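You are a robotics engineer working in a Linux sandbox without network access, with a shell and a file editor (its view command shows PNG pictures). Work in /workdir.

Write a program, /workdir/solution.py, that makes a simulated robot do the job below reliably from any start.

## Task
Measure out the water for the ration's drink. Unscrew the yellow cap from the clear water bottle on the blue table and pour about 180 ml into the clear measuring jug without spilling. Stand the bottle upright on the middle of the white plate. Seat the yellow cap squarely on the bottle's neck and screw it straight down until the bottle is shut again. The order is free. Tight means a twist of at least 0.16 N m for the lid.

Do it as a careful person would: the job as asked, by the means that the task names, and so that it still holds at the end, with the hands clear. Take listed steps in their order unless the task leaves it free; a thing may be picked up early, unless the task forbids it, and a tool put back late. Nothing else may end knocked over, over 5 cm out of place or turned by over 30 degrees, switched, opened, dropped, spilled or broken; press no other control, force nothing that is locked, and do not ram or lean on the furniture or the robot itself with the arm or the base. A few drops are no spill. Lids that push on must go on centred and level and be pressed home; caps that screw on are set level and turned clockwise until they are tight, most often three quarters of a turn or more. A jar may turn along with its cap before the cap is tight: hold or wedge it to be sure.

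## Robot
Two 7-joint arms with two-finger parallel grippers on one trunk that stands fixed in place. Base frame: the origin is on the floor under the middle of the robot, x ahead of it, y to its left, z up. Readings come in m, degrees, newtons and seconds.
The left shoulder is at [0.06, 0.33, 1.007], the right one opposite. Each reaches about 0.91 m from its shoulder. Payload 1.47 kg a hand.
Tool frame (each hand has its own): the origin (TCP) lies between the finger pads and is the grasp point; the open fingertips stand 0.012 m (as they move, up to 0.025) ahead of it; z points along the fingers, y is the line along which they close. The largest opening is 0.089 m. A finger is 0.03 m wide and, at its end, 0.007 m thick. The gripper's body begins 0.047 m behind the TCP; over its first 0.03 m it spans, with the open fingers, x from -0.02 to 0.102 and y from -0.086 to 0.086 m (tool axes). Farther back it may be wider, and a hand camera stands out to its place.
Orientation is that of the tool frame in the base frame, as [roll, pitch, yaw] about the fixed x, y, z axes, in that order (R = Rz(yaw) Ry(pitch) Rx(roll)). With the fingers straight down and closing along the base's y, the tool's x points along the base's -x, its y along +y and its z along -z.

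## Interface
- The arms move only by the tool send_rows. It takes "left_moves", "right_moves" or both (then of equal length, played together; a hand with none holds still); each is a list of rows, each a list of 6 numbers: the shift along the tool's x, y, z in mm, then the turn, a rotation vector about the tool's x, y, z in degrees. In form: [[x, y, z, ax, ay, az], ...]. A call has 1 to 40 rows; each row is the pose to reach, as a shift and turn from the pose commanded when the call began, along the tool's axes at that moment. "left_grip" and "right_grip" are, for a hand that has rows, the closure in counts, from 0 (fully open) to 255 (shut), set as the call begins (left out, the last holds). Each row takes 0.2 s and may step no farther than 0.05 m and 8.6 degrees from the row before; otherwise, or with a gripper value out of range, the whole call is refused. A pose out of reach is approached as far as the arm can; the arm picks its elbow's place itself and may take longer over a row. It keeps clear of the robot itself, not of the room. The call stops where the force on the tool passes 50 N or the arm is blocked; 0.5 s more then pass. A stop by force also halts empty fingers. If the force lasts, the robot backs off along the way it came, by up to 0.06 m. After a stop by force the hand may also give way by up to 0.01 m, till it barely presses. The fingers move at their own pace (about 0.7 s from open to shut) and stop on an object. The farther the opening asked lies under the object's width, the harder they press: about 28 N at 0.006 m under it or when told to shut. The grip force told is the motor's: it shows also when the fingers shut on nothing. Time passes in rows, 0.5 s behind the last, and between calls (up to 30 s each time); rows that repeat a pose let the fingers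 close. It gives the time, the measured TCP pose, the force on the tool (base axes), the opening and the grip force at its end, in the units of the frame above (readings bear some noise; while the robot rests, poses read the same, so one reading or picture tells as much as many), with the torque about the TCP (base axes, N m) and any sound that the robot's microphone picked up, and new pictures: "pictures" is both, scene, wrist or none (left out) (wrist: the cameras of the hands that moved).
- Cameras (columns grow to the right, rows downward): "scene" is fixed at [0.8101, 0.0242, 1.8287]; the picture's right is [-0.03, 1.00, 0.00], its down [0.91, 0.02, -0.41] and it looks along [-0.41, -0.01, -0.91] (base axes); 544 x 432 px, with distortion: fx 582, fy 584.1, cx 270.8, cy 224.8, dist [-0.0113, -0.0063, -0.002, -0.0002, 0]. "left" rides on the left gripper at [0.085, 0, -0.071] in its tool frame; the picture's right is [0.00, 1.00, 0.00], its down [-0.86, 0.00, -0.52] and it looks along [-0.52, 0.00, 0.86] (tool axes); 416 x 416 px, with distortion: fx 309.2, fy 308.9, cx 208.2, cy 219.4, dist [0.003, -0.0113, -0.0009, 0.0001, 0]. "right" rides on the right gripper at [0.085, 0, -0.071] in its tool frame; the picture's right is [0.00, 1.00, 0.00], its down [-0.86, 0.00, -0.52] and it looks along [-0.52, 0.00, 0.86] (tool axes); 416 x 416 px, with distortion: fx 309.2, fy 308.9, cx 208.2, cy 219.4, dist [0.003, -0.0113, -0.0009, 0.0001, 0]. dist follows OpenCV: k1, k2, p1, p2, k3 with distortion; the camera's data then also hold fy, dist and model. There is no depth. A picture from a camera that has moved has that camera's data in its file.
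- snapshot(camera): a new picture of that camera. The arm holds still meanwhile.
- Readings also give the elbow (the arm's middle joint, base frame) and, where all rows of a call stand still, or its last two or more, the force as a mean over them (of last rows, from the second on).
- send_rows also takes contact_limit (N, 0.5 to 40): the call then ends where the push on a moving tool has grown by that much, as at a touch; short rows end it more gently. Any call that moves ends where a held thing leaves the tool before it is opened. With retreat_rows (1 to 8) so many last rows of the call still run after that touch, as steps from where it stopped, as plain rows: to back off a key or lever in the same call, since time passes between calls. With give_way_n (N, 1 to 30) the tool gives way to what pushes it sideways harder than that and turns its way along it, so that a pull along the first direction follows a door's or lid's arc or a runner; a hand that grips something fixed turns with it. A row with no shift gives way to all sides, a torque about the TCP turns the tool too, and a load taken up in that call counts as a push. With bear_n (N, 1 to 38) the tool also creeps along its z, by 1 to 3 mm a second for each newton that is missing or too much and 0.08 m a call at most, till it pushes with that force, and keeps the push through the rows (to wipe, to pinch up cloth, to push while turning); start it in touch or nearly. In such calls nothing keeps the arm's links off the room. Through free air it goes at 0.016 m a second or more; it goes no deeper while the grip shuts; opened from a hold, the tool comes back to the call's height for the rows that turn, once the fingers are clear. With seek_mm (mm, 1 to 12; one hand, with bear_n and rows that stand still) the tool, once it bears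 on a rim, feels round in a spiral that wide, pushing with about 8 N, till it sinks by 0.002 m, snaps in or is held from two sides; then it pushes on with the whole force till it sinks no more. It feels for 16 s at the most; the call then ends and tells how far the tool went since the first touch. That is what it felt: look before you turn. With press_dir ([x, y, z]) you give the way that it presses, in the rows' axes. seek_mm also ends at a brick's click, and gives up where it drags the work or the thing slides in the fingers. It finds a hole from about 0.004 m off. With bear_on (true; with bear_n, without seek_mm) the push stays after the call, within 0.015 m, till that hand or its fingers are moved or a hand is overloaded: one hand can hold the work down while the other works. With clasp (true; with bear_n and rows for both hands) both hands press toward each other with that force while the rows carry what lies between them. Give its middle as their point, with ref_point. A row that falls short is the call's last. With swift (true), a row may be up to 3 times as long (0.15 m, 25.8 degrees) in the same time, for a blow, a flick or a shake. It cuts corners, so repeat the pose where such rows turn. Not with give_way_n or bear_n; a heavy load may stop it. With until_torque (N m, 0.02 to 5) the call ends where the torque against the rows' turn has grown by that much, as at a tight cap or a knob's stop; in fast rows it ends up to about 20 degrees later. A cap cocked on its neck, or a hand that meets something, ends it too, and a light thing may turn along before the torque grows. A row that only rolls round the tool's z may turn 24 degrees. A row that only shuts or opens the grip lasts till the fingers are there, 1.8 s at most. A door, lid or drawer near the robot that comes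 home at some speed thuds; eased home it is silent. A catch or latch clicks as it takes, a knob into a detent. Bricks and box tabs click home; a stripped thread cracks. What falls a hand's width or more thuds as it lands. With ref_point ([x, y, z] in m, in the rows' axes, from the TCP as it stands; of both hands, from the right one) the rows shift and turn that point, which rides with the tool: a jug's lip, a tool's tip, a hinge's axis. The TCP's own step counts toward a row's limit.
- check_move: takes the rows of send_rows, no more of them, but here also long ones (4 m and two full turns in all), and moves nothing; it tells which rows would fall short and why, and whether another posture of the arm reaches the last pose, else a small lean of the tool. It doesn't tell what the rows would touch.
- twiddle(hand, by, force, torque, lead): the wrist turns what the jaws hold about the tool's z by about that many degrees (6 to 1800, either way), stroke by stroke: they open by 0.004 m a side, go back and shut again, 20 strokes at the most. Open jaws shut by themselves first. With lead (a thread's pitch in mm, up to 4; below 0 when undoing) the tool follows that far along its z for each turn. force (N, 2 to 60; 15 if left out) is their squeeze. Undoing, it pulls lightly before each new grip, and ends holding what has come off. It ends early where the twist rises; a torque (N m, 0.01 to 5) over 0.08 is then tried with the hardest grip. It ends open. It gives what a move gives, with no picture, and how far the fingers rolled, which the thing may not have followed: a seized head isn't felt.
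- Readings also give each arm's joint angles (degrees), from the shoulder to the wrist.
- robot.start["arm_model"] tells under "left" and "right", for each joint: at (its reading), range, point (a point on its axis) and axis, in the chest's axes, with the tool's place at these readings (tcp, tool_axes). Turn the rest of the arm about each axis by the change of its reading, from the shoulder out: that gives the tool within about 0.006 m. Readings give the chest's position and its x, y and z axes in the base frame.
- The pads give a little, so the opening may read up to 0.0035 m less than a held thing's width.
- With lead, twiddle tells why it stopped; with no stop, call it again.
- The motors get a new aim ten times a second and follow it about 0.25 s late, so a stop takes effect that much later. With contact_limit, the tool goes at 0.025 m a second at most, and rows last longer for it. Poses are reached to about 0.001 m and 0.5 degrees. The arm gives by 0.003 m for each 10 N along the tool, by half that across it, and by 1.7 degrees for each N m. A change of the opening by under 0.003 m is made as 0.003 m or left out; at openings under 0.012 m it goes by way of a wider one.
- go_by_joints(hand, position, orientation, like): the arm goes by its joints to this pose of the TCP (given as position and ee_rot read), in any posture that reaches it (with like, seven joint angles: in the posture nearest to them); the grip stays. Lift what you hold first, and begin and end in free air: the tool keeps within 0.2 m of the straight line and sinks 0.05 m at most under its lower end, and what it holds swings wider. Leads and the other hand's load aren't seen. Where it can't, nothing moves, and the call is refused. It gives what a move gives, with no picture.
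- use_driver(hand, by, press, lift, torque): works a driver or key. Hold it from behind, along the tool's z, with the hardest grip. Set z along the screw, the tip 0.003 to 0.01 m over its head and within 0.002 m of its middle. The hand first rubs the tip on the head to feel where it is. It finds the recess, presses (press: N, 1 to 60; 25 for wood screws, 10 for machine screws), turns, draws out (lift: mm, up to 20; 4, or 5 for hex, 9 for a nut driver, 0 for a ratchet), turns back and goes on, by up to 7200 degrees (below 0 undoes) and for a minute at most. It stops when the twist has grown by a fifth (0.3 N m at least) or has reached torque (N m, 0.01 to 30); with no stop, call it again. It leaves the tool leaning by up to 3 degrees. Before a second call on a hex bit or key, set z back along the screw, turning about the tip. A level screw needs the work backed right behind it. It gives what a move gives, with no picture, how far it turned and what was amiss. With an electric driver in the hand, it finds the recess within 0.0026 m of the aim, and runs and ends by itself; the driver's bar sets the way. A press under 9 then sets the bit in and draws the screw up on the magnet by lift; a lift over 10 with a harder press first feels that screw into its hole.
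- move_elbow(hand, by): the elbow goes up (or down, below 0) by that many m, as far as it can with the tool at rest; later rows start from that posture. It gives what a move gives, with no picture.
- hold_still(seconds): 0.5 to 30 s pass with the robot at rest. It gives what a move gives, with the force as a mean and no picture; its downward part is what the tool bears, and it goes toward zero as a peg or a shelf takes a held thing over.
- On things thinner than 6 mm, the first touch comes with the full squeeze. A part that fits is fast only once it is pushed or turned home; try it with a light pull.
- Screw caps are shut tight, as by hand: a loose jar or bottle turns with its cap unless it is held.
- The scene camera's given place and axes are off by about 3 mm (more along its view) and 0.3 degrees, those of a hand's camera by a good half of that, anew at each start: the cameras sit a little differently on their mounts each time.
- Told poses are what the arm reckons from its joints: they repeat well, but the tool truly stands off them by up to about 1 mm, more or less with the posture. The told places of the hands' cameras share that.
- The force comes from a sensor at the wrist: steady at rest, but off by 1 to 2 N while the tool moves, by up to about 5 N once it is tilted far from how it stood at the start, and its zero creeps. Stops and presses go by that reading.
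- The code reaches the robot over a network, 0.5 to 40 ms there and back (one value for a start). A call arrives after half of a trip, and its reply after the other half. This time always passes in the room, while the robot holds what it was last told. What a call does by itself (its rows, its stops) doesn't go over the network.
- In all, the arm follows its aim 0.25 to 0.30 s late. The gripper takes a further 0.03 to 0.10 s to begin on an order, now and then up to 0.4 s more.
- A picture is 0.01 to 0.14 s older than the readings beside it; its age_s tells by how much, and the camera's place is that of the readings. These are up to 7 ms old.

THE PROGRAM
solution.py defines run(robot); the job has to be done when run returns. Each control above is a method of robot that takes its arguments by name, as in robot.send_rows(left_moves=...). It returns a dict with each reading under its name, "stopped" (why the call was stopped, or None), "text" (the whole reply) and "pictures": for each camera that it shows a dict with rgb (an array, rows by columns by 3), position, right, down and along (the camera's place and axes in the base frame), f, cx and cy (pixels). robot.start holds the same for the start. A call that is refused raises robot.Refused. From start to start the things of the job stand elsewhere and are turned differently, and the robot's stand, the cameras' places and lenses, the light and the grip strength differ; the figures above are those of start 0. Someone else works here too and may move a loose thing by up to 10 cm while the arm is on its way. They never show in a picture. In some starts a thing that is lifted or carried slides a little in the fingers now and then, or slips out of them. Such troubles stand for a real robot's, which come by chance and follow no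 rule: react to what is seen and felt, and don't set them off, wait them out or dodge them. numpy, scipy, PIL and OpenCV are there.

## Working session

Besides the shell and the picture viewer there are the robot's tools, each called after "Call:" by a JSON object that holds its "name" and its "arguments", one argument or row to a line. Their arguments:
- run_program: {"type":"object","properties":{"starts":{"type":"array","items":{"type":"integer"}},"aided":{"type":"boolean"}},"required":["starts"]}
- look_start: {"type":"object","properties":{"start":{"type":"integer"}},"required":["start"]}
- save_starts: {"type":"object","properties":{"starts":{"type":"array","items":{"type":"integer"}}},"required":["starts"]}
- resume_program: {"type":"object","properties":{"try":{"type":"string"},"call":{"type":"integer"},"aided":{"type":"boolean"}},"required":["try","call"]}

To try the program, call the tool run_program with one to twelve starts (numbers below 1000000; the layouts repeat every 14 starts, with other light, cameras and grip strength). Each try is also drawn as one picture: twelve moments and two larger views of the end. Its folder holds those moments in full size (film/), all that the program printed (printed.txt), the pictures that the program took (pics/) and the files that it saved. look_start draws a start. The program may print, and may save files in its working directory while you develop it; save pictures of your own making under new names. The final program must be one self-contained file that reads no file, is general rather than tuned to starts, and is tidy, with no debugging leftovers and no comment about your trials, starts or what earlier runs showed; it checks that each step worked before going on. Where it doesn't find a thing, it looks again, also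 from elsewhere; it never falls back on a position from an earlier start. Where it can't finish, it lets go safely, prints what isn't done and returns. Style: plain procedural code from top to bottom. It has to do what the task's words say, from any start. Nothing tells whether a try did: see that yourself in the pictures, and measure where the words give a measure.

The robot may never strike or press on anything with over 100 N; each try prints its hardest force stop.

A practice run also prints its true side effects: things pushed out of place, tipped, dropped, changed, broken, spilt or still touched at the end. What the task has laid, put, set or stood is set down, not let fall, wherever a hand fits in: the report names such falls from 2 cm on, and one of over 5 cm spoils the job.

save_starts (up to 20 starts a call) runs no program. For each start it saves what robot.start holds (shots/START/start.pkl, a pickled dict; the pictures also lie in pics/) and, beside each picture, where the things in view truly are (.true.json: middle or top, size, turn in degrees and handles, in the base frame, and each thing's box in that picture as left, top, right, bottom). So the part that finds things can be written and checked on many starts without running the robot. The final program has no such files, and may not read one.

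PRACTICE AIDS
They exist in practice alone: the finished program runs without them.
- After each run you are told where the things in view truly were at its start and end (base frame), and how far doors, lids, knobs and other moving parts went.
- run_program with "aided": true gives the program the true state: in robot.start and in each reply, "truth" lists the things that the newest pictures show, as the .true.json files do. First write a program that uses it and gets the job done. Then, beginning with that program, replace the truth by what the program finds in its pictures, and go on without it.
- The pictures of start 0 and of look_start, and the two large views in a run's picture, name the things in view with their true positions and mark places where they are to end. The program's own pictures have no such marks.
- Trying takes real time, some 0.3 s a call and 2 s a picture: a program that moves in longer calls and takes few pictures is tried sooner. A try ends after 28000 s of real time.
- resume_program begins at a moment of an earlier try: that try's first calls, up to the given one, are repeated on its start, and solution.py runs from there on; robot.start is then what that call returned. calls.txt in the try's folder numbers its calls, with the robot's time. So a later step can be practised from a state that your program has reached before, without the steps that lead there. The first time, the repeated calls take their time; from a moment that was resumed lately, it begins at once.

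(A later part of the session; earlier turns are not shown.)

```bash
cd /workdir; ls; ls src dev runs; cat src/a_head.py; cat src/b_arm.py
```

```text
dev
pics
runs
shots
solution.py
src
start0
dev:
base.py
cam.py
e1.py
e2.py
e3.py
e4.py
e5.py
kin.py
m_left0.png
m_left1.png
m_right0.png
m_right1.png
m_scene0.png
m_scene1.png
mont.py
plan_test.py
t1.py
t2.py
t3.py
tile.py
v.png

runs:
002_start1
003_start0
004_start0
005_start0
006_start0
007_start0

src:
a_head.py
b_arm.py
"""Measure 180 ml of water from a capped bottle into a jug, cap the bottle and stand it on the plate.

One hand holds the bottle from the side; the other works the cap from above and lends its camera.
Lengths are in m, angles in degrees, forces in N and volumes in ml.
"""
import warnings

import cv2
import numpy as np
from scipy.spatial.transform import Rotation

# The job
WANTED_ML = 180.0
TIGHT_TORQUE = 0.16

# The things; heights count from each thing's foot
BOTTLE_RADIUS, MOUTH_HEIGHT, GRASP_HEIGHT = 0.032, 0.213, 0.088
CAP_RADIUS, CAP_LENGTH, CAP_TOP, THREAD_PITCH_MM = 0.016, 0.0132, 0.2165, 3.0
JUG_RADIUS, JUG_FOOT_RADIUS, JUG_HEIGHT, JUG_HANDLE_REACH = 0.0585, 0.044, 0.144, 0.1
PLATE_RADIUS, PLATE_HEIGHT, PLATE_FLOOR = 0.099, 0.019, 0.009
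CLUTTER_HEIGHT = 0.11

# The robot
CAMERA_PLACE = np.array([0.085, 0.0, -0.071])
TIP_AHEAD = 0.0225
POLE = (-0.1, 0.0, 0.04, 1.65)
HAND_BALLS = np.array([[0, 0, -0.247, 0.05], [0, 0, -0.19, 0.048], [0, 0, -0.13, 0.048], [0, 0, -0.085, 0.042],
                       [0, 0.058, -0.055, 0.03], [0, -0.058, -0.055, 0.03], [0.08, 0, -0.072, 0.028],
                       [0, 0.045, -0.005, 0.02], [0, -0.045, -0.005, 0.02]])
BOTTLE_BALLS = np.array([[-0.06, 0, 0, 0.036], [-0.02, 0, 0, 0.033], [0.025, 0, 0, 0.033], [0.07, 0, 0, 0.026],
                         [0.112, 0, 0, 0.017]])
SIDE_POSTURES = [[turn, 50, swivel, 135, 120, 55, -150] for turn, swivel in
                 ((-110, 70), (-60, 50), (-30, 20), (0, 10), (20, -20), (50, -30), (80, -50))]
TOP_POSTURES = [[turn, 10, 0, 85, 0, 85, roll] for turn in (-30, 30) for roll in (-110, 0, 110)]

X, Y, Z = np.eye(3)
STILL = [0.0] * 6
job = {}


class Unfinished(Exception):
    """A step of the job could not be done."""


# ---------------------------------------------------------------- geometry and the arms' model

def turned(axis, degrees):
    return Rotation.from_rotvec(np.radians(degrees) * np.asarray(axis, float)).as_matrix()


def heading(degrees):
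    return np.array([np.cos(np.radians(degrees)), np.sin(np.radians(degrees)), 0.0])


def level_tool(yaw):
    """Tool axes with level fingers and the camera on top."""
    return np.column_stack([Z, np.cross(heading(yaw), Z), heading(yaw)])


def hanging_tool(yaw):
    """Tool axes with the fingers straight down."""
    return turned(Z, yaw) @ np.diag([-1.0, 1.0, -1.0])


def at_height(place, z):
    return np.array([place[0], place[1], z])


def apart(a, b):
    return float(np.hypot(a[0] - b[0], a[1] - b[1]))


def read_arm(start, hand):
    """The arm's joint axes and tool in the base frame."""
    model, chest, origin = start["arm_model"][hand], np.array(start["chest axes"]).T, start["chest position"]
    axes = np.array(model["axis"]) @ chest.T
    return {"at": np.array(model["at"]), "range": np.array(model["range"]),
            "axes": axes / np.linalg.norm(axes, axis=1, keepdims=True),
            "points": np.array(model["point"]) @ chest.T + origin, "tcp": chest @ model["tcp"] + origin,
            "tool": Rotation.from_matrix(chest @ np.array(model["tool_axes"]).T).as_matrix()}


def chain(hand, postures):
    """For each posture: the TCP, the tool's axes, and each joint's point and axis."""
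    arm, postures = job["arms"][hand], np.atleast_2d(postures)
    rotation, shift = np.tile(np.eye(3), (len(postures), 1, 1)), np.zeros((len(postures), 3))
    points, axes = [], []
    for point, axis, angles in zip(arm["points"], arm["axes"], np.radians(postures - arm["at"]).T):
        points.append(rotation @ point + shift)
        axes.append(rotation @ axis)
        rotation = rotation @ Rotation.from_rotvec(angles[:, None] * axis).as_matrix()
        shift = points[-1] - rotation @ point
    return rotation @ arm["tcp"] + shift, rotation @ arm["tool"], np.stack(points, 1), np.stack(axes, 1)


def solve(hand, places, tools, postures, rounds=8):
    """The postures nearest to the given ones that reach the poses, and which of them do."""
    low, high = job["arms"][hand]["range"].T
    for _ in range(rounds):
        tcp, tool, points, axes = chain(hand, postures)
        twist = Rotation.from_matrix(tools @ tool.transpose(0, 2, 1)).as_rotvec()
        error = np.hstack([places - tcp, 0.3 * twist])
        jacobian = np.concatenate([np.cross(axes, tcp[:, None] - points), 0.3 * axes], 2)
        normal = jacobian.transpose(0, 2, 1) @ jacobian + 1e-4 * np.eye(6)
        step = np.degrees(jacobian @ np.linalg.solve(normal, error[..., None]))[..., 0]
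        step *= 20 / np.maximum(20, np.abs(step).max(1, keepdims=True))
        postures = np.clip(postures + step, low + 2, high - 2)
    return postures, np.linalg.norm(error, axis=1) < 0.001


def balls(hand, postures):
    """Centres and radii of balls that wrap the arm (9), the hand and the bottle that it may carry."""
    tcp, tool, points, _ = chain(hand, postures)
    riding = np.vstack([HAND_BALLS, BOTTLE_BALLS]) if job["carrying"] and hand == job["holder"] else HAND_BALLS
    upper = [points[:, 1] + share * (points[:, 3] - points[:, 1]) for share in (0.25, 0.5, 0.75, 1.0)]
    fore = [points[:, 3] + share * (points[:, 5] - points[:, 3]) for share in (0.2, 0.4, 0.6, 0.8, 1.0)]
    centres = np.concatenate([np.stack(upper + fore, 1), tcp[:, None] + riding[:, :3] @ tool.transpose(0, 2, 1)], 1)
    return centres, np.concatenate([[0.075] * 4, [0.07, 0.07, 0.065, 0.065, 0.06], riding[:, 3]])


def post_gaps(centres, radii, posts):
    """How far each ball stays from the nearest of some upright cylinders (x, y, radius, top)."""
    posts = np.reshape(posts, (-1, 4))
    beside = np.linalg.norm(centres[..., None, :2] - posts[:, :2], axis=-1) - posts[:, 2]
    above = centres[..., None, 2] - posts[:, 3]
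    gaps = np.hypot(np.maximum(beside, 0), np.maximum(above, 0)) + np.minimum(np.maximum(beside, above), 0)
    return gaps.min(-1, initial=1.0) - radii


def ball_gaps(centres, radii, other_centres, other_radii):
    return (np.linalg.norm(centres[:, :, None] - other_centres[:, None], axis=-1) - other_radii).min(-1) - radii


def gaps(hand, postures, ignore=()):
    """For each posture and ball, the distance to the robot itself, the table and the known things."""
    centres, radii = balls(hand, postures)
    other = "left" if hand == "right" else "right"
    own_column, other_column = ((*job["arms"][name]["points"][1][:2], 0.07, job["arms"][name]["points"][1][2] + 0.06)
                                for name in (hand, other))
    posts = [POLE, other_column] + [post for name, posts in job["posts"].items() if name not in ignore for post in posts]
    result = post_gaps(centres, radii, posts)
    result[:, :18] = np.minimum(result[:, :18], centres[:, :18, 2] - radii[:18] - job["table"])
    result[:, 7:] = np.minimum(result[:, 7:], post_gaps(centres[:, 7:], radii[7:], own_column))
    result[:, 9:] = np.minimum(result[:, 9:], ball_gaps(centres[:, 9:], radii[9:], centres[:, :5], radii[:5]))
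    if "other arm" not in ignore:
        result = np.minimum(result, ball_gaps(centres, radii, *balls(other, joints(other))))
    return result


def strain(hand, postures, ignore=()):
    """How awkward each posture is: near joint limits, stretched, or close to things. Infinite where it touches."""
    low, high = job["arms"][hand]["range"].T
    cost = (np.maximum(0, 22 - np.minimum(postures - low, high - postures)) ** 2).sum(1) / 100
    cost += np.maximum(0, 60 - postures[:, 3]) ** 2 / 200
    room = gaps(hand, postures, ignore)
    cost += (np.maximum(0, 0.045 - room) ** 2).sum(1) / 0.015 ** 2
    centres, radii = balls(hand, postures)
    low_balls = centres[..., 2].min(0) - radii < job["table"] + CLUTTER_HEIGHT
    cost += np.clip(0.01 - post_gaps(centres[:, low_balls], radii[low_balls], job["clutter"]), 0, 0.03).sum(1) / 0.02
    return np.where(room.min(1) > 0.003, cost, np.inf)


def ranked_routes(hand, routes, seeds, ignore=()):
    """Rank routes (equally long lists of poses) by the strain of following them: (cost, index, first posture)."""
    index = np.repeat(np.arange(len(routes)), len(seeds))
    postures, first, worst = np.tile(np.array(seeds, float), (len(routes), 1)), None, np.zeros(len(index))
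    for stage in range(len(routes[0])):
        places, tools = (np.array([route[stage][part] for route in routes])[index] for part in (0, 1))
        before = postures
        postures, reached = solve(hand, places, tools, postures, 12 if stage else 30)
        if stage:
            reached &= np.abs(postures - before).max(1) < 50
        else:
            first = postures
            if seeds is SIDE_POSTURES:
                reached &= (postures[:, 1] > 12) & (postures[:, 4] > 10) & (postures[:, 5] > 5) & (postures[:, 6] < -95)
            else:
                reached &= (np.abs(postures[:, 4]) < 60) & (postures[:, 5] > 20) & (np.abs(postures[:, 2]) < 60)
        worst = np.maximum(worst, np.where(reached, strain(hand, postures, ignore), np.inf))
        keep = np.isfinite(worst)
        if not keep.any():
            return []
        index, postures, first, worst = index[keep], postures[keep], first[keep], worst[keep]
    return [(worst[k], index[k], first[k]) for k in np.argsort(worst)]


def swing_path(hand, goal, ignore=()):
    """Postures that lead to the goal through free air above the clutter, or None."""
    start, random = joints(hand), np.random.default_rng(0)
    least = min(0.015, gaps(hand, np.array([start, goal]), ignore).min() - 0.001)
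    low, high = job["arms"][hand]["range"].T
    for attempt in range(150):
        via = np.clip((start + goal) / 2 + min(attempt, 35) * random.normal(size=7), low + 10, high - 10)
        legs = [np.linspace(a, b, 3 * int(np.abs(b - a).max() // 24) + 4)[1:] for a, b in ((start, via), (via, goal))]
        path = np.vstack(legs)
        centres, radii = balls(hand, path)
        if gaps(hand, path, ignore).min() > least and (centres[..., 2] - radii).min() > job["table"] + CLUTTER_HEIGHT:
            return path[2::3]
    return None


def glide_path(hand, corners, goal, ignore=()):
    """Postures that take the tool along straight lines through the corner poses and end at the goal, or None."""
    poses = between([pose(hand)] + corners, 0.02, 3)
    path = [joints(hand)]
    for done, (place, tool) in enumerate(poses):
        seed = path[-1] + (goal - path[-1]) / (len(poses) - done)
        (posture,), (reached,) = solve(hand, place[None], tool[None], seed[None], 6)
        if not reached or np.abs(posture - path[-1]).max() > 30:
            return None
        path.append(posture)
    room = gaps(hand, np.array(path), ignore).min(1)
    if np.abs(path[-1] - goal).max() > 10 or room.min() < min(0.008, room[0] - 0.002, room[-1] - 0.002):
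        return None
    return np.array(path[:0:-2][::-1])


def between(poses, step, turn):
    """The poses after the first, filled in so that none is more than a step and a turn from the last."""
    result = []
    for (place, tool), (next_place, next_tool) in zip(poses, poses[1:]):
        twist = Rotation.from_matrix(tool.T @ next_tool).as_rotvec(degrees=True)
        count = int(np.ceil(max(np.linalg.norm(next_place - place) / step, np.linalg.norm(twist) / turn, 1)))
        result += [(place + (next_place - place) * k / count, tool @ turned(twist, k / count))
                   for k in range(1, count + 1)]
    return result


# ---------------------------------------------------------------- moving

def call(control, **arguments):
    job["reading"] = getattr(job["robot"], control)(**arguments)
    return job["reading"]


def joints(hand):
    return np.array(job["reading"][hand + "_joint angles"])


def pose(hand):
    reading = job["reading"]
    tool = Rotation.from_euler("xyz", reading[hand + "_ee_rot"], degrees=True).as_matrix()
    return np.array(reading[hand + "_position"]), tool


def send(hand, poses, **options):
    """Send poses in the base frame as rows."""
    place, tool = pose(hand)
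    rows = [[*(1000 * tool.T @ (p - place)), *Rotation.from_matrix(tool.T @ t).as_rotvec(degrees=True)] for p, t in poses]
    return call("send_rows", **{hand + "_moves": np.array(rows).tolist()}, **options)


def move(hand, place, tool, step=0.02, turn=5, **options):
    """Go straight to a pose. Without a contact limit, a stop means that something is in the way."""
    poses = between([pose(hand), (place, tool)], step, turn)
    for first in range(0, len(poses), 40):
        reading = send(hand, poses[first:first + 40], **options)
        if reading["stopped"]:
            if "contact_limit" not in options:
                raise Unfinished(f"the {hand} hand was stopped: {reading['stopped']}")
            break
    return reading


def follow(hand, path):
    """Go through the postures of a checked path."""
    for posture, place, tool in zip(path, *chain(hand, path)[:2]):
        with warnings.catch_warnings():
            warnings.simplefilter("ignore")
            angles = Rotation.from_matrix(tool).as_euler("xyz", degrees=True)
        reading = call("go_by_joints", hand=hand, position=place.tolist(), orientation=angles.tolist(),
                       like=posture.tolist())
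        if reading["stopped"]:
            raise Unfinished(f"the {hand} arm was stopped: {reading['stopped']}")


def set_opening(hand, width):
    """Drive the fingers to a width (0 grips) and return the opening reached."""
    counts = int(np.clip(255 * (1 - width / 0.089), 0, 255))
    return call("send_rows", **{hand + "_moves": [STILL] * 3, hand + "_grip": counts})[hand + "_opening"]
```

```bash
cd /workdir; cat dev/plan_test.py; cat dev/cam.py; cat dev/tile.py; cat dev/base.py
```

```text
import sys,time;sys.path.insert(0,'dev')
import cam
exec(open('src/a_head.py').read()+open('src/b_arm.py').read())
np.set_printoptions(precision=3,suppress=True,linewidth=200)
def setq(h,q):
    p,R,_,_=chain(h,q);job['reading'][h+'_joint angles']=list(q);job['reading'][h+'_position']=list(p[0])
    with warnings.catch_warnings():
        warnings.simplefilter('ignore');job['reading'][h+'_ee_rot']=list(Rotation.from_matrix(R[0]).as_euler('xyz',degrees=True))
def rows(h,poses):
    q=joints(h)
    for p,R in between([pose(h)]+poses,0.02,5):
        q,ok=solve(h,p[None],R[None],q[None]);q=q[0]
        if not ok[0]:print('   ROW FAIL')
    setq(h,q)
for s in range(14):
    st=cam.start(s);T=cam.things(s);t0=time.time()
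    b=np.array([*T['water bottle']['centre'][:2],0.75]);a=T['measuring jug']['yaw'];j=at_height(T['measuring jug']['centre'],0.75)-0.0135*heading(a);pl=np.array(T['side plate']['centre'])
    job.update(arms={h:read_arm(st,h) for h in('left','right')},reading=dict(st),carrying=False,holder='right',table=0.75,clutter=np.zeros((0,4)),
      posts={'jug':[(*j[:2],0.063,0.895),(*(j+0.085*heading(a))[:2],0.018,0.89),(*(j-0.055*heading(a))[:2],0.018,0.895)],'bottle':[(*b[:2],0.033,0.89),(*b[:2],0.018,0.967)]})
    r=ranked_routes('left',[[(np.array([0.40,0.30,1.30]),hanging_tool(0))]],TOP_POSTURES,('other arm',));setq('left',r[0][2])
    yaws=np.arange(-90,150,7.5)
    routes=[[(b+0.17*Z-0.15*heading(y),level_tool(y)),(b+0.15*Z-0.07*heading(y),level_tool(y)),(b+0.145*Z,level_tool(y)),(b+0.088*Z,level_tool(y))] for y in yaws]
    r=ranked_routes('right',routes,SIDE_POSTURES,('bottle',))
    for n,(c,i,q) in enumerate(r):
        path=swing_path('right',q)
        if path is not None:break
    print(s,'grasp',n,round(c,2),yaws[i],np.round(q),len(path));setq('right',q);rows('right',routes[i][1:])
    job['carrying']=True;del job['posts']['bottle']
    if apart(b,(0.06,0.33))>0.62: stn=np.array([0.5,-0.06,0.75]) if j[1]>0.2 else np.array([0.38,-0.17,0.75])
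    else: stn=b
    def carry(name,routes,z):
        r=ranked_routes('right',routes,SIDE_POSTURES)
        for n,(c,i,q) in enumerate(r):
            p,R=pose('right')
            path=glide_path('right',[(at_height(p,z),R),(at_height(routes[i][0][0],z),routes[i][0][1]),routes[i][0]],q)
            if path is not None:break
        else: print('   FAIL',name,len(r));return
        print('   ',name,n,round(c,2),yaws[i],np.round(q),len(path),end=' ');setq('right',path[-1]);rows('right',routes[i][1:]);print(np.round(joints('right')));return routes[i]
    strt=[[(stn+0.125*Z,level_tool(y)),(stn+0.088*Z,level_tool(y))] for y in yaws]
    carry('station',strt,0.875)
    routes=[]
    for y in yaws:
        R=level_tool(y);p=j-0.14*R[:,1]
        routes.append([(p+0.26*Z,R)]+[(p+h*Z,R@turned(Z,a)) for a,h in((30,0.25),(60,0.225),(85,0.205),(108,0.21))])
    rt=carry('pour',routes,1.01)
    if rt: rows('right',rt[::-1])
    carry('station',strt,1.01)
    pl[2]=0.759
    carry('plate',[[(pl+0.12*Z,level_tool(y)),(pl+0.088*Z,level_tool(y)),(pl+0.088*Z-0.08*heading(y),level_tool(y)),(pl+0.17*Z-0.12*heading(y),level_tool(y))] for y in yaws],0.88)
    print('   time',round(time.time()-t0,1))
import numpy as np,cv2,json,pickle
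def project(c,P):
    d=np.asarray(P,float)-c['position'];z=d@np.asarray(c['along']);x=d@np.asarray(c['right'])/z;y=d@np.asarray(c['down'])/z
    k1,k2,p1,p2,k3=c['dist'];r2=x*x+y*y;g=1+r2*(k1+r2*(k2+r2*k3))
    return np.stack([c['f']*(x*g+2*p1*x*y+p2*(r2+2*x*x))+c['cx'],c['fy']*(y*g+p1*(r2+2*y*y)+2*p2*x*y)+c['cy']],-1)
def rays(c,uv):
    K=np.array([[c['f'],0,c['cx']],[0,c['fy'],c['cy']],[0,0,1]])
    n=cv2.undistortPoints(np.asarray(uv,float).reshape(-1,1,2),K,np.asarray(c['dist'],float)).reshape(-1,2)
    return n[:,:1]*c['right']+n[:,1:]*c['down']+c['along']
def onz(c,uv,z):
    d=rays(c,uv);return c['position']+d*((z-c['position'][2])/d[:,2:])
def load(png):
    c=json.load(open(png[:-4]+'.json'))
    for k in('position','right','down','along','dist'):c[k]=np.array(c[k],float)
    c['rgb']=cv2.imread(png)[:,:,::-1].copy();return c
def start(s): return pickle.load(open(f'/workdir/shots/{s}/start.pkl','rb'))
def things(s):
    o={}
    for c in ('scene','left','right'):
        for t in json.load(open(f'/workdir/shots/{s}/pics/000_{c}.true.json'))['things']: o[t['name']]=t
    return o
import sys,cv2,numpy as np,os
def tile(files,out='dev/v.png',cols=4,scale=1.0):
    ims=[]
    for f in files:
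        im=cv2.imread(f) if isinstance(f,str) else f
        if isinstance(f,str): cv2.putText(im,os.path.basename(f)[:-4],(3,14),0,0.45,(0,255,255),1)
        ims.append(cv2.resize(im,None,fx=scale,fy=scale,interpolation=cv2.INTER_CUBIC if scale>1 else cv2.INTER_AREA))
    H=max(i.shape[0] for i in ims);W=max(i.shape[1] for i in ims)
    rows=(len(ims)+cols-1)//cols
    o=np.zeros((H*rows,W*min(cols,len(ims)),3),np.uint8)
    for k,i in enumerate(ims): o[k//cols*H:k//cols*H+i.shape[0],k%cols*W:k%cols*W+i.shape[1]]=i
    cv2.imwrite(out,o)
if __name__=='__main__':
    tile(sys.argv[3:],cols=int(sys.argv[1]),scale=float(sys.argv[2]))
import warnings,pickle
warnings.filterwarnings('ignore')
S={}
def pose(h):
    r=S['last'];return np.array(r[h+'_position']),Rot.from_euler('xyz',r[h+'_ee_rot'],degrees=True).as_matrix()
def note(tag,r,hands=('right','left'),full=False):
    S['last']=r
    if full: print(tag,'\n',r['text']);return r
    print(f"{tag} t={r['time_s']} stop={r['stopped']}")
    for h in hands: print('   ',h,r[h+'_position'],r[h+'_ee_rot'],'F',r.get(h+'_mean force',r[h+'_contact_force']),'M',r[h+'_moment'],r[h+'_opening'],r[h+'_finger_force'],r[h+'_joint angles'])
    return r
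def rows_to(h,way,step=0.03,turn=6):
    p0,R0=pose(h);rows=[];pa,Ra=p0,R0
    for p,R in way:
        w=Rot.from_matrix(Ra.T@R).as_rotvec()
        n=int(max(1,np.ceil(np.linalg.norm(p-pa)/step),np.ceil(np.degrees(np.linalg.norm(w))/turn)))
        for k in range(1,n+1):
            pk=pa+(p-pa)*k/n;Rk=Ra@rotv(w*k/n)
            rows.append([*map(float,R0.T@(pk-p0)*1000),*map(float,np.degrees(Rot.from_matrix(R0.T@Rk).as_rotvec()))])
        pa,Ra=p,R
    return rows
def move(h,p,R,tag='move',step=0.03,turn=6,grip=None,full=False,**kw):
    rows=rows_to(h,[(np.array(p,float),R)],step,turn)
    a={h+'_moves':rows}
    if grip is not None:a[h+'_grip']=grip
    return note(tag,S['robot'].send_rows(**a,**kw),(h,),full)
def grip(h,g,full=False,**kw):
    return note('grip',S['robot'].send_rows(**{h+'_moves':[[0]*6]*3,h+'_grip':g},**kw),(h,),full)
def jump(h,p,R,like,full=False):
    return note('jump',S['robot'].go_by_joints(hand=h,position=list(map(float,p)),orientation=list(map(float,Rot.from_matrix(R).as_euler('xyz',degrees=True))),like=list(map(float,like))),(h,),full)
def down(yaw):
    return axrot([0,0,1],np.radians(yaw))@np.diag([-1.,1,-1])
def snap(c):
    r=S['robot'].snapshot(camera=c);return r
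def truth(r,name):
    for t in r.get('truth',[]) if isinstance(r.get('truth'),list) else r['truth']['things']:
        if t['name']==name:return t
```

```bash
cd /workdir; cat dev/e2.py; echo ------; cat dev/e3.py; echo -----; cat dev/e4.py; echo ----; cat dev/e5.py; echo; cat runs/004_start0/printed.txt | cut -c1-220 | tail -60
```

```text
def T(r,names=('lid','water bottle')):
    for t in r.get('truth',[]):
        if t['name'] in names: print('      T',{k:v for k,v in t.items() if k not in('size','box')})
def run(robot):
    S['robot']=robot;S['last']=robot.start
    c=np.array([0.5205,-0.004,0.96]);L=down(45)
    move('left',c+[0,0,0.05],down(-45))
    move('left',c+[0,0,0.05],L)
    r=move('left',c+[0,0,0.016],L,step=0.01,pictures='both');T(r)
    r=grip('left',255,full=True,pictures='both');T(r)
    r=note('tw',robot.twiddle(hand='left',by=-720,force=30,lead=-3),full=True)
    print({k:v for k,v in r.items() if k not in('text','pictures')})
    r=snap('left');T(r)
    p,R=pose('left')
    r=move('left',p+[0,0,0.03],R,step=0.005,pictures='both',contact_limit=8,full=True);T(r)
------
def T(r,names=('lid','water bottle')):
    for t in r.get('truth',[]):
        if t['name'] in names: print('      T',{k:v for k,v in t.items() if k not in('size','box')})
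def W(tag,sec=1.0):
    r=S['robot'].hold_still(seconds=sec);S['last']=r
    print('W',tag,r['time_s'],r['right_mean force'],r['right_moment'],r.get('sound'));return r
def run(robot):
    S['robot']=robot;S['last']=robot.start
    p,R=pose('left')
    move('left',p+[0,0,0.15],R)
    move('left',[0.50,0.36,1.15],down(-60))
    b,R=pose('right')
    move('right',b+[0,0,0.02],R,step=0.01)
    for k in range(6):W('up')
    jug=np.array([0.612,0.19,0.895]);d=np.array([-0.707,0.707,0]);lip=np.array([0.117,-0.012,0])
    def at(a):
        R=side(45,0,-a)
        h=max(0.02,0.035+0.07*np.cos(np.radians(a)))
        return jug-0.02*d+[0,0,h]-R@lip,R
    move('right',b+[0,0,0.09],R)
    move('right',*at(45))
    for k in range(3):W(45)
    move('right',*at(60),pictures='both');snap('left')
    for k in range(3):W(60)
    w0=None
    for a in range(64,100,2):
        move('right',*at(a),turn=1)
        for k in range(3):r=W(a)
        if w0 is None:w0=r['right_mean force'][2]
        if a%8==0: snap('left');snap('right');snap('scene')
        if r['right_mean force'][2]-w0>1.65:break
    for k in range(3):r=W(a)
    snap('left');snap('right')
    r=move('right',*at(60),turn=3,full=True)
    for k in range(3):W(60)
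    move('right',*at(45))
    for k in range(3):W(45)
    move('right',b+[0,0,0.09],side(45))
    move('right',b+[0,0,0.02],side(45),pictures='both')
    for k in range(6):W('up')
    r=snap('left');print(r['truth'])
-----
def W(tag,sec=0.5):
    r=S['robot'].hold_still(seconds=sec);S['last']=r
    print('W',tag,r['time_s'],*r['right_mean force'],*r['right_moment'],*r['right_position'],*r['left_mean force']);return r
def rows(tag,rr,**k):
    r=S['robot'].send_rows(right_moves=rr,**k);S['last']=r
    print('R',tag,r['time_s'],*r.get('right_mean force',r['right_contact_force']),*r['right_moment'],*r['right_position']);return r
def run(robot):
    S['robot']=robot;S['last']=robot.start
    p,R=pose('left')
    move('left',p+[0,0,0.15],R)
    b,R=pose('right')
    move('right',b+[0,0,0.02],R,step=0.01)
    for k in range(3):W('rest')
    for k in range(6):rows('zero',[[0]*6]*3);W('zero')
    for k in range(16):rows('1mm',[[1*(-1)**k,0,0,0,0,0]]*3);W('1mm')
    for k in range(12):rows('0.1mm',[[0.1*(-1)**k,0,0,0,0,0]]*3);W('0.1mm')
    for k in range(16):rows('roll',[[0,0,0,0,0,(-1)**k]]*3);W('roll')
    for k in range(16):rows('back',[[0,0,0,0,0,2]]+[[0]*6]*3);W('back')
    for k in range(16):rows('slow',[[0,0,0,0,0,0.1*(-1)**k*min(j,10)] for j in range(1,14)]);W('slow')
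    for k in range(10):W('creep',10)
    for k in range(3):
        move('right',b+[0,0,0.0015],R,step=0.01)
        W('held');W('held')
        rows('open',[[0]*6]*3,right_grip=0);W('open');W('open')
        move('right',b,R,step=0.01)
        rows('shut',[[0]*6]*3,right_grip=255);W('shut')
        move('right',b+[0,0,0.01],R,step=0.01)
    print(snap('left')['truth'][0])
----
def T(r,names=('lid',)):
    for t in r.get('truth',[]):
        if t['name'] in names: print('      T',{k:v for k,v in t.items() if k not in('size','box')})
def extra(r): print('     ',{k:v for k,v in r.items() if not k.startswith(('left_','right_','chest','text','pictures','truth'))})
def run(robot):
    S['robot']=robot;S['last']=robot.start
    p,R=pose('left')
    c=np.array([0.521,-0.004,0.9755])
    r=move('left',c+[0,0,0.02],down(0),pictures='wrist');T(r)
    r=move('left',c+[0,0,-0.002],down(0),step=0.002,contact_limit=4,pictures='wrist');T(r);extra(r)
    r=note('bear',robot.send_rows(left_moves=[[0]*6]*5,bear_n=5,pictures='wrist'));T(r);extra(r)
    r=note('tw',robot.twiddle(hand='left',by=720,force=30,lead=3,torque=0.25));extra(r)
    r=snap('left');T(r)
    r=grip('left',255,pictures='wrist');T(r)
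    for k in range(3):
        r=note('turn',robot.send_rows(left_moves=[[0,0,0,0,0,0.5*j] for j in range(1,5)]+[[0,0,0,0,0,2]]*3));T(r);extra(r)
    r=grip('left',0,pictures='wrist');T(r)
    p,R=pose('left')
    move('left',p+[0,0,0.2],R)
    move('left',[0.3,0.42,1.25],down(0))
    grip('right',0)
    p,R=pose('right')
    move('right',p-0.07*R[:,2],R)
    move('right',p-0.07*R[:,2]+[0,0,0.3],R)
    m=model(robot.start,'right') if 'arm_model' in robot.start else None
    q0=np.array(S['last']['right_joint angles'])
    way=[q0,np.array([0,-10,20,100,0,90,0.]),np.array([-20,0,50,110,90,80,100.]),np.array([-30,30,56,130,160,60,140.])]
    for a,b in zip(way,way[1:]):
        n=int(np.ceil(np.abs(b-a).max()/40))
        for k in range(1,n+1):
            q=a+(b-a)*k/n;p,R,_,_=fk(m,q);print('want',np.round(q,1),p)
            try: r=jump('right',p,R,q)
            except robot.Refused as e: print('refused',e)
    snap('scene')

right_finger_force: 27.1
right_joint angles: [-23.9, 82.4, 51.4, 133.4, -34.9, -72.1, -55.5]
right_elbow: [0.3461, -0.412, 1.0131]
left joints allow a turn about the tool's z of: [110.0, -270.0]
chest position: [-0.0, -0.0, 1.0069]
chest axes: [[1.0, 0.0, 0.0], [0.0, 1.0, 0.0], [0.0, 0.0, 1.0]]
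stops so far: 1, the hardest at 58 N
      T {'name': 'water bottle', 'centre': [0.521, -0.004, 0.857], 'yaw': 60.0, 'tilt': 0, 'foot_top_z': [0.75, 0.963]}
      T {'name': 'lid', 'centre': [0.521, -0.004, 0.96], 'yaw': 60.0, 'tilt': 0, 'foot_top_z': [0.953, 0.967]}
tw 
 time_s: 203.7
left_position: [0.5217, -0.0036, 0.9854]
left_ee_rot: [-179.8, 0.1, 115.3]
left_contact_force: [-0.1, -0.2, -0.2]
left_moment: [0.03, -0.01, 0.0]
left_opening: 0.0316
left_finger_force: 27.9
left_joint angles: [33.8, 18.8, 2.3, 89.7, -0.5, 71.4, 151.5]
left_elbow: [0.179, 0.248, 1.267]
right_position: [0.5207, -0.0037, 0.846]
right_ee_rot: [118.0, -90.0, 106.9]
right_contact_force: [0.2, -0.2, 0.7]
right_moment: [-0.05, 0.16, 0.05]
right_opening: 0.0588
right_finger_force: 27.2
right_joint angles: [-23.9, 82.4, 51.4, 133.4, -34.9, -72.1, -55.5]
right_elbow: [0.3461, -0.412, 1.0131]
chest position: [-0.0, -0.0, 1.0069]
chest axes: [[1.0, 0.0, 0.0], [0.0, 1.0, 0.0], [0.0, 0.0, 1.0]]
stops so far: 1, the hardest at 58 N
fingers rolled: -431.0
strokes: 4
stopped: it has come off its thread and is still held
{'stopped': 'it has come off its thread and is still held', 'time_s': 203.7, 'left_position': [0.5217, -0.0036, 0.9854], 'left_ee_rot': [-179.8, 0.1, 115.3], 'left_contact_force': [-0.1, -0.2, -0.2], 'left_moment': [0.03
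      T {'name': 'water bottle', 'centre': [0.521, -0.004, 0.857], 'yaw': 60.0, 'tilt': 0, 'foot_top_z': [0.75, 0.963]}
      T {'name': 'lid', 'centre': [0.522, -0.003, 0.969], 'yaw': 132.0, 'tilt': 0, 'foot_top_z': [0.963, 0.976]}
move 
 time_s: 205.7
left_position: [0.5215, -0.0034, 1.0153]
left_ee_rot: [-179.8, 0.1, 115.3]
left_contact_force: [-0.3, -0.4, -0.4]
left_moment: [0.06, -0.05, -0.01]
left_opening: 0.0316
left_finger_force: 28.0
left_joint angles: [33.9, 18.4, 2.3, 85.4, -0.5, 76.2, 151.5]
left_elbow: [0.1771, 0.2491, 1.2679]
right_position: [0.5208, -0.0037, 0.846]
right_ee_rot: [123.0, -90.0, 101.9]
right_contact_force: [0.3, 0.0, -0.1]
right_moment: [-0.02, 0.12, 0.04]
right_opening: 0.0588
right_finger_force: 27.4
right_joint angles: [-23.9, 82.4, 51.4, 133.4, -34.9, -72.1, -55.5]
right_elbow: [0.3461, -0.412, 1.0131]
left joints allow a turn about the tool's z of: [340.0, -20.0]
chest position: [-0.0, -0.0, 1.0069]
chest axes: [[1.0, 0.0, 0.0], [0.0, 1.0, 0.0], [0.0, 0.0, 1.0]]
stops so far: 1, the hardest at 58 N
      T {'name': 'water bottle', 'centre': [0.521, -0.004, 0.857], 'yaw': 60.0, 'tilt': 0, 'foot_top_z': [0.75, 0.963]}
      T {'name': 'lid', 'centre': [0.522, -0.003, 0.999], 'yaw': 132.0, 'tilt': 0, 'foot_top_z': [0.993, 1.006]}
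```

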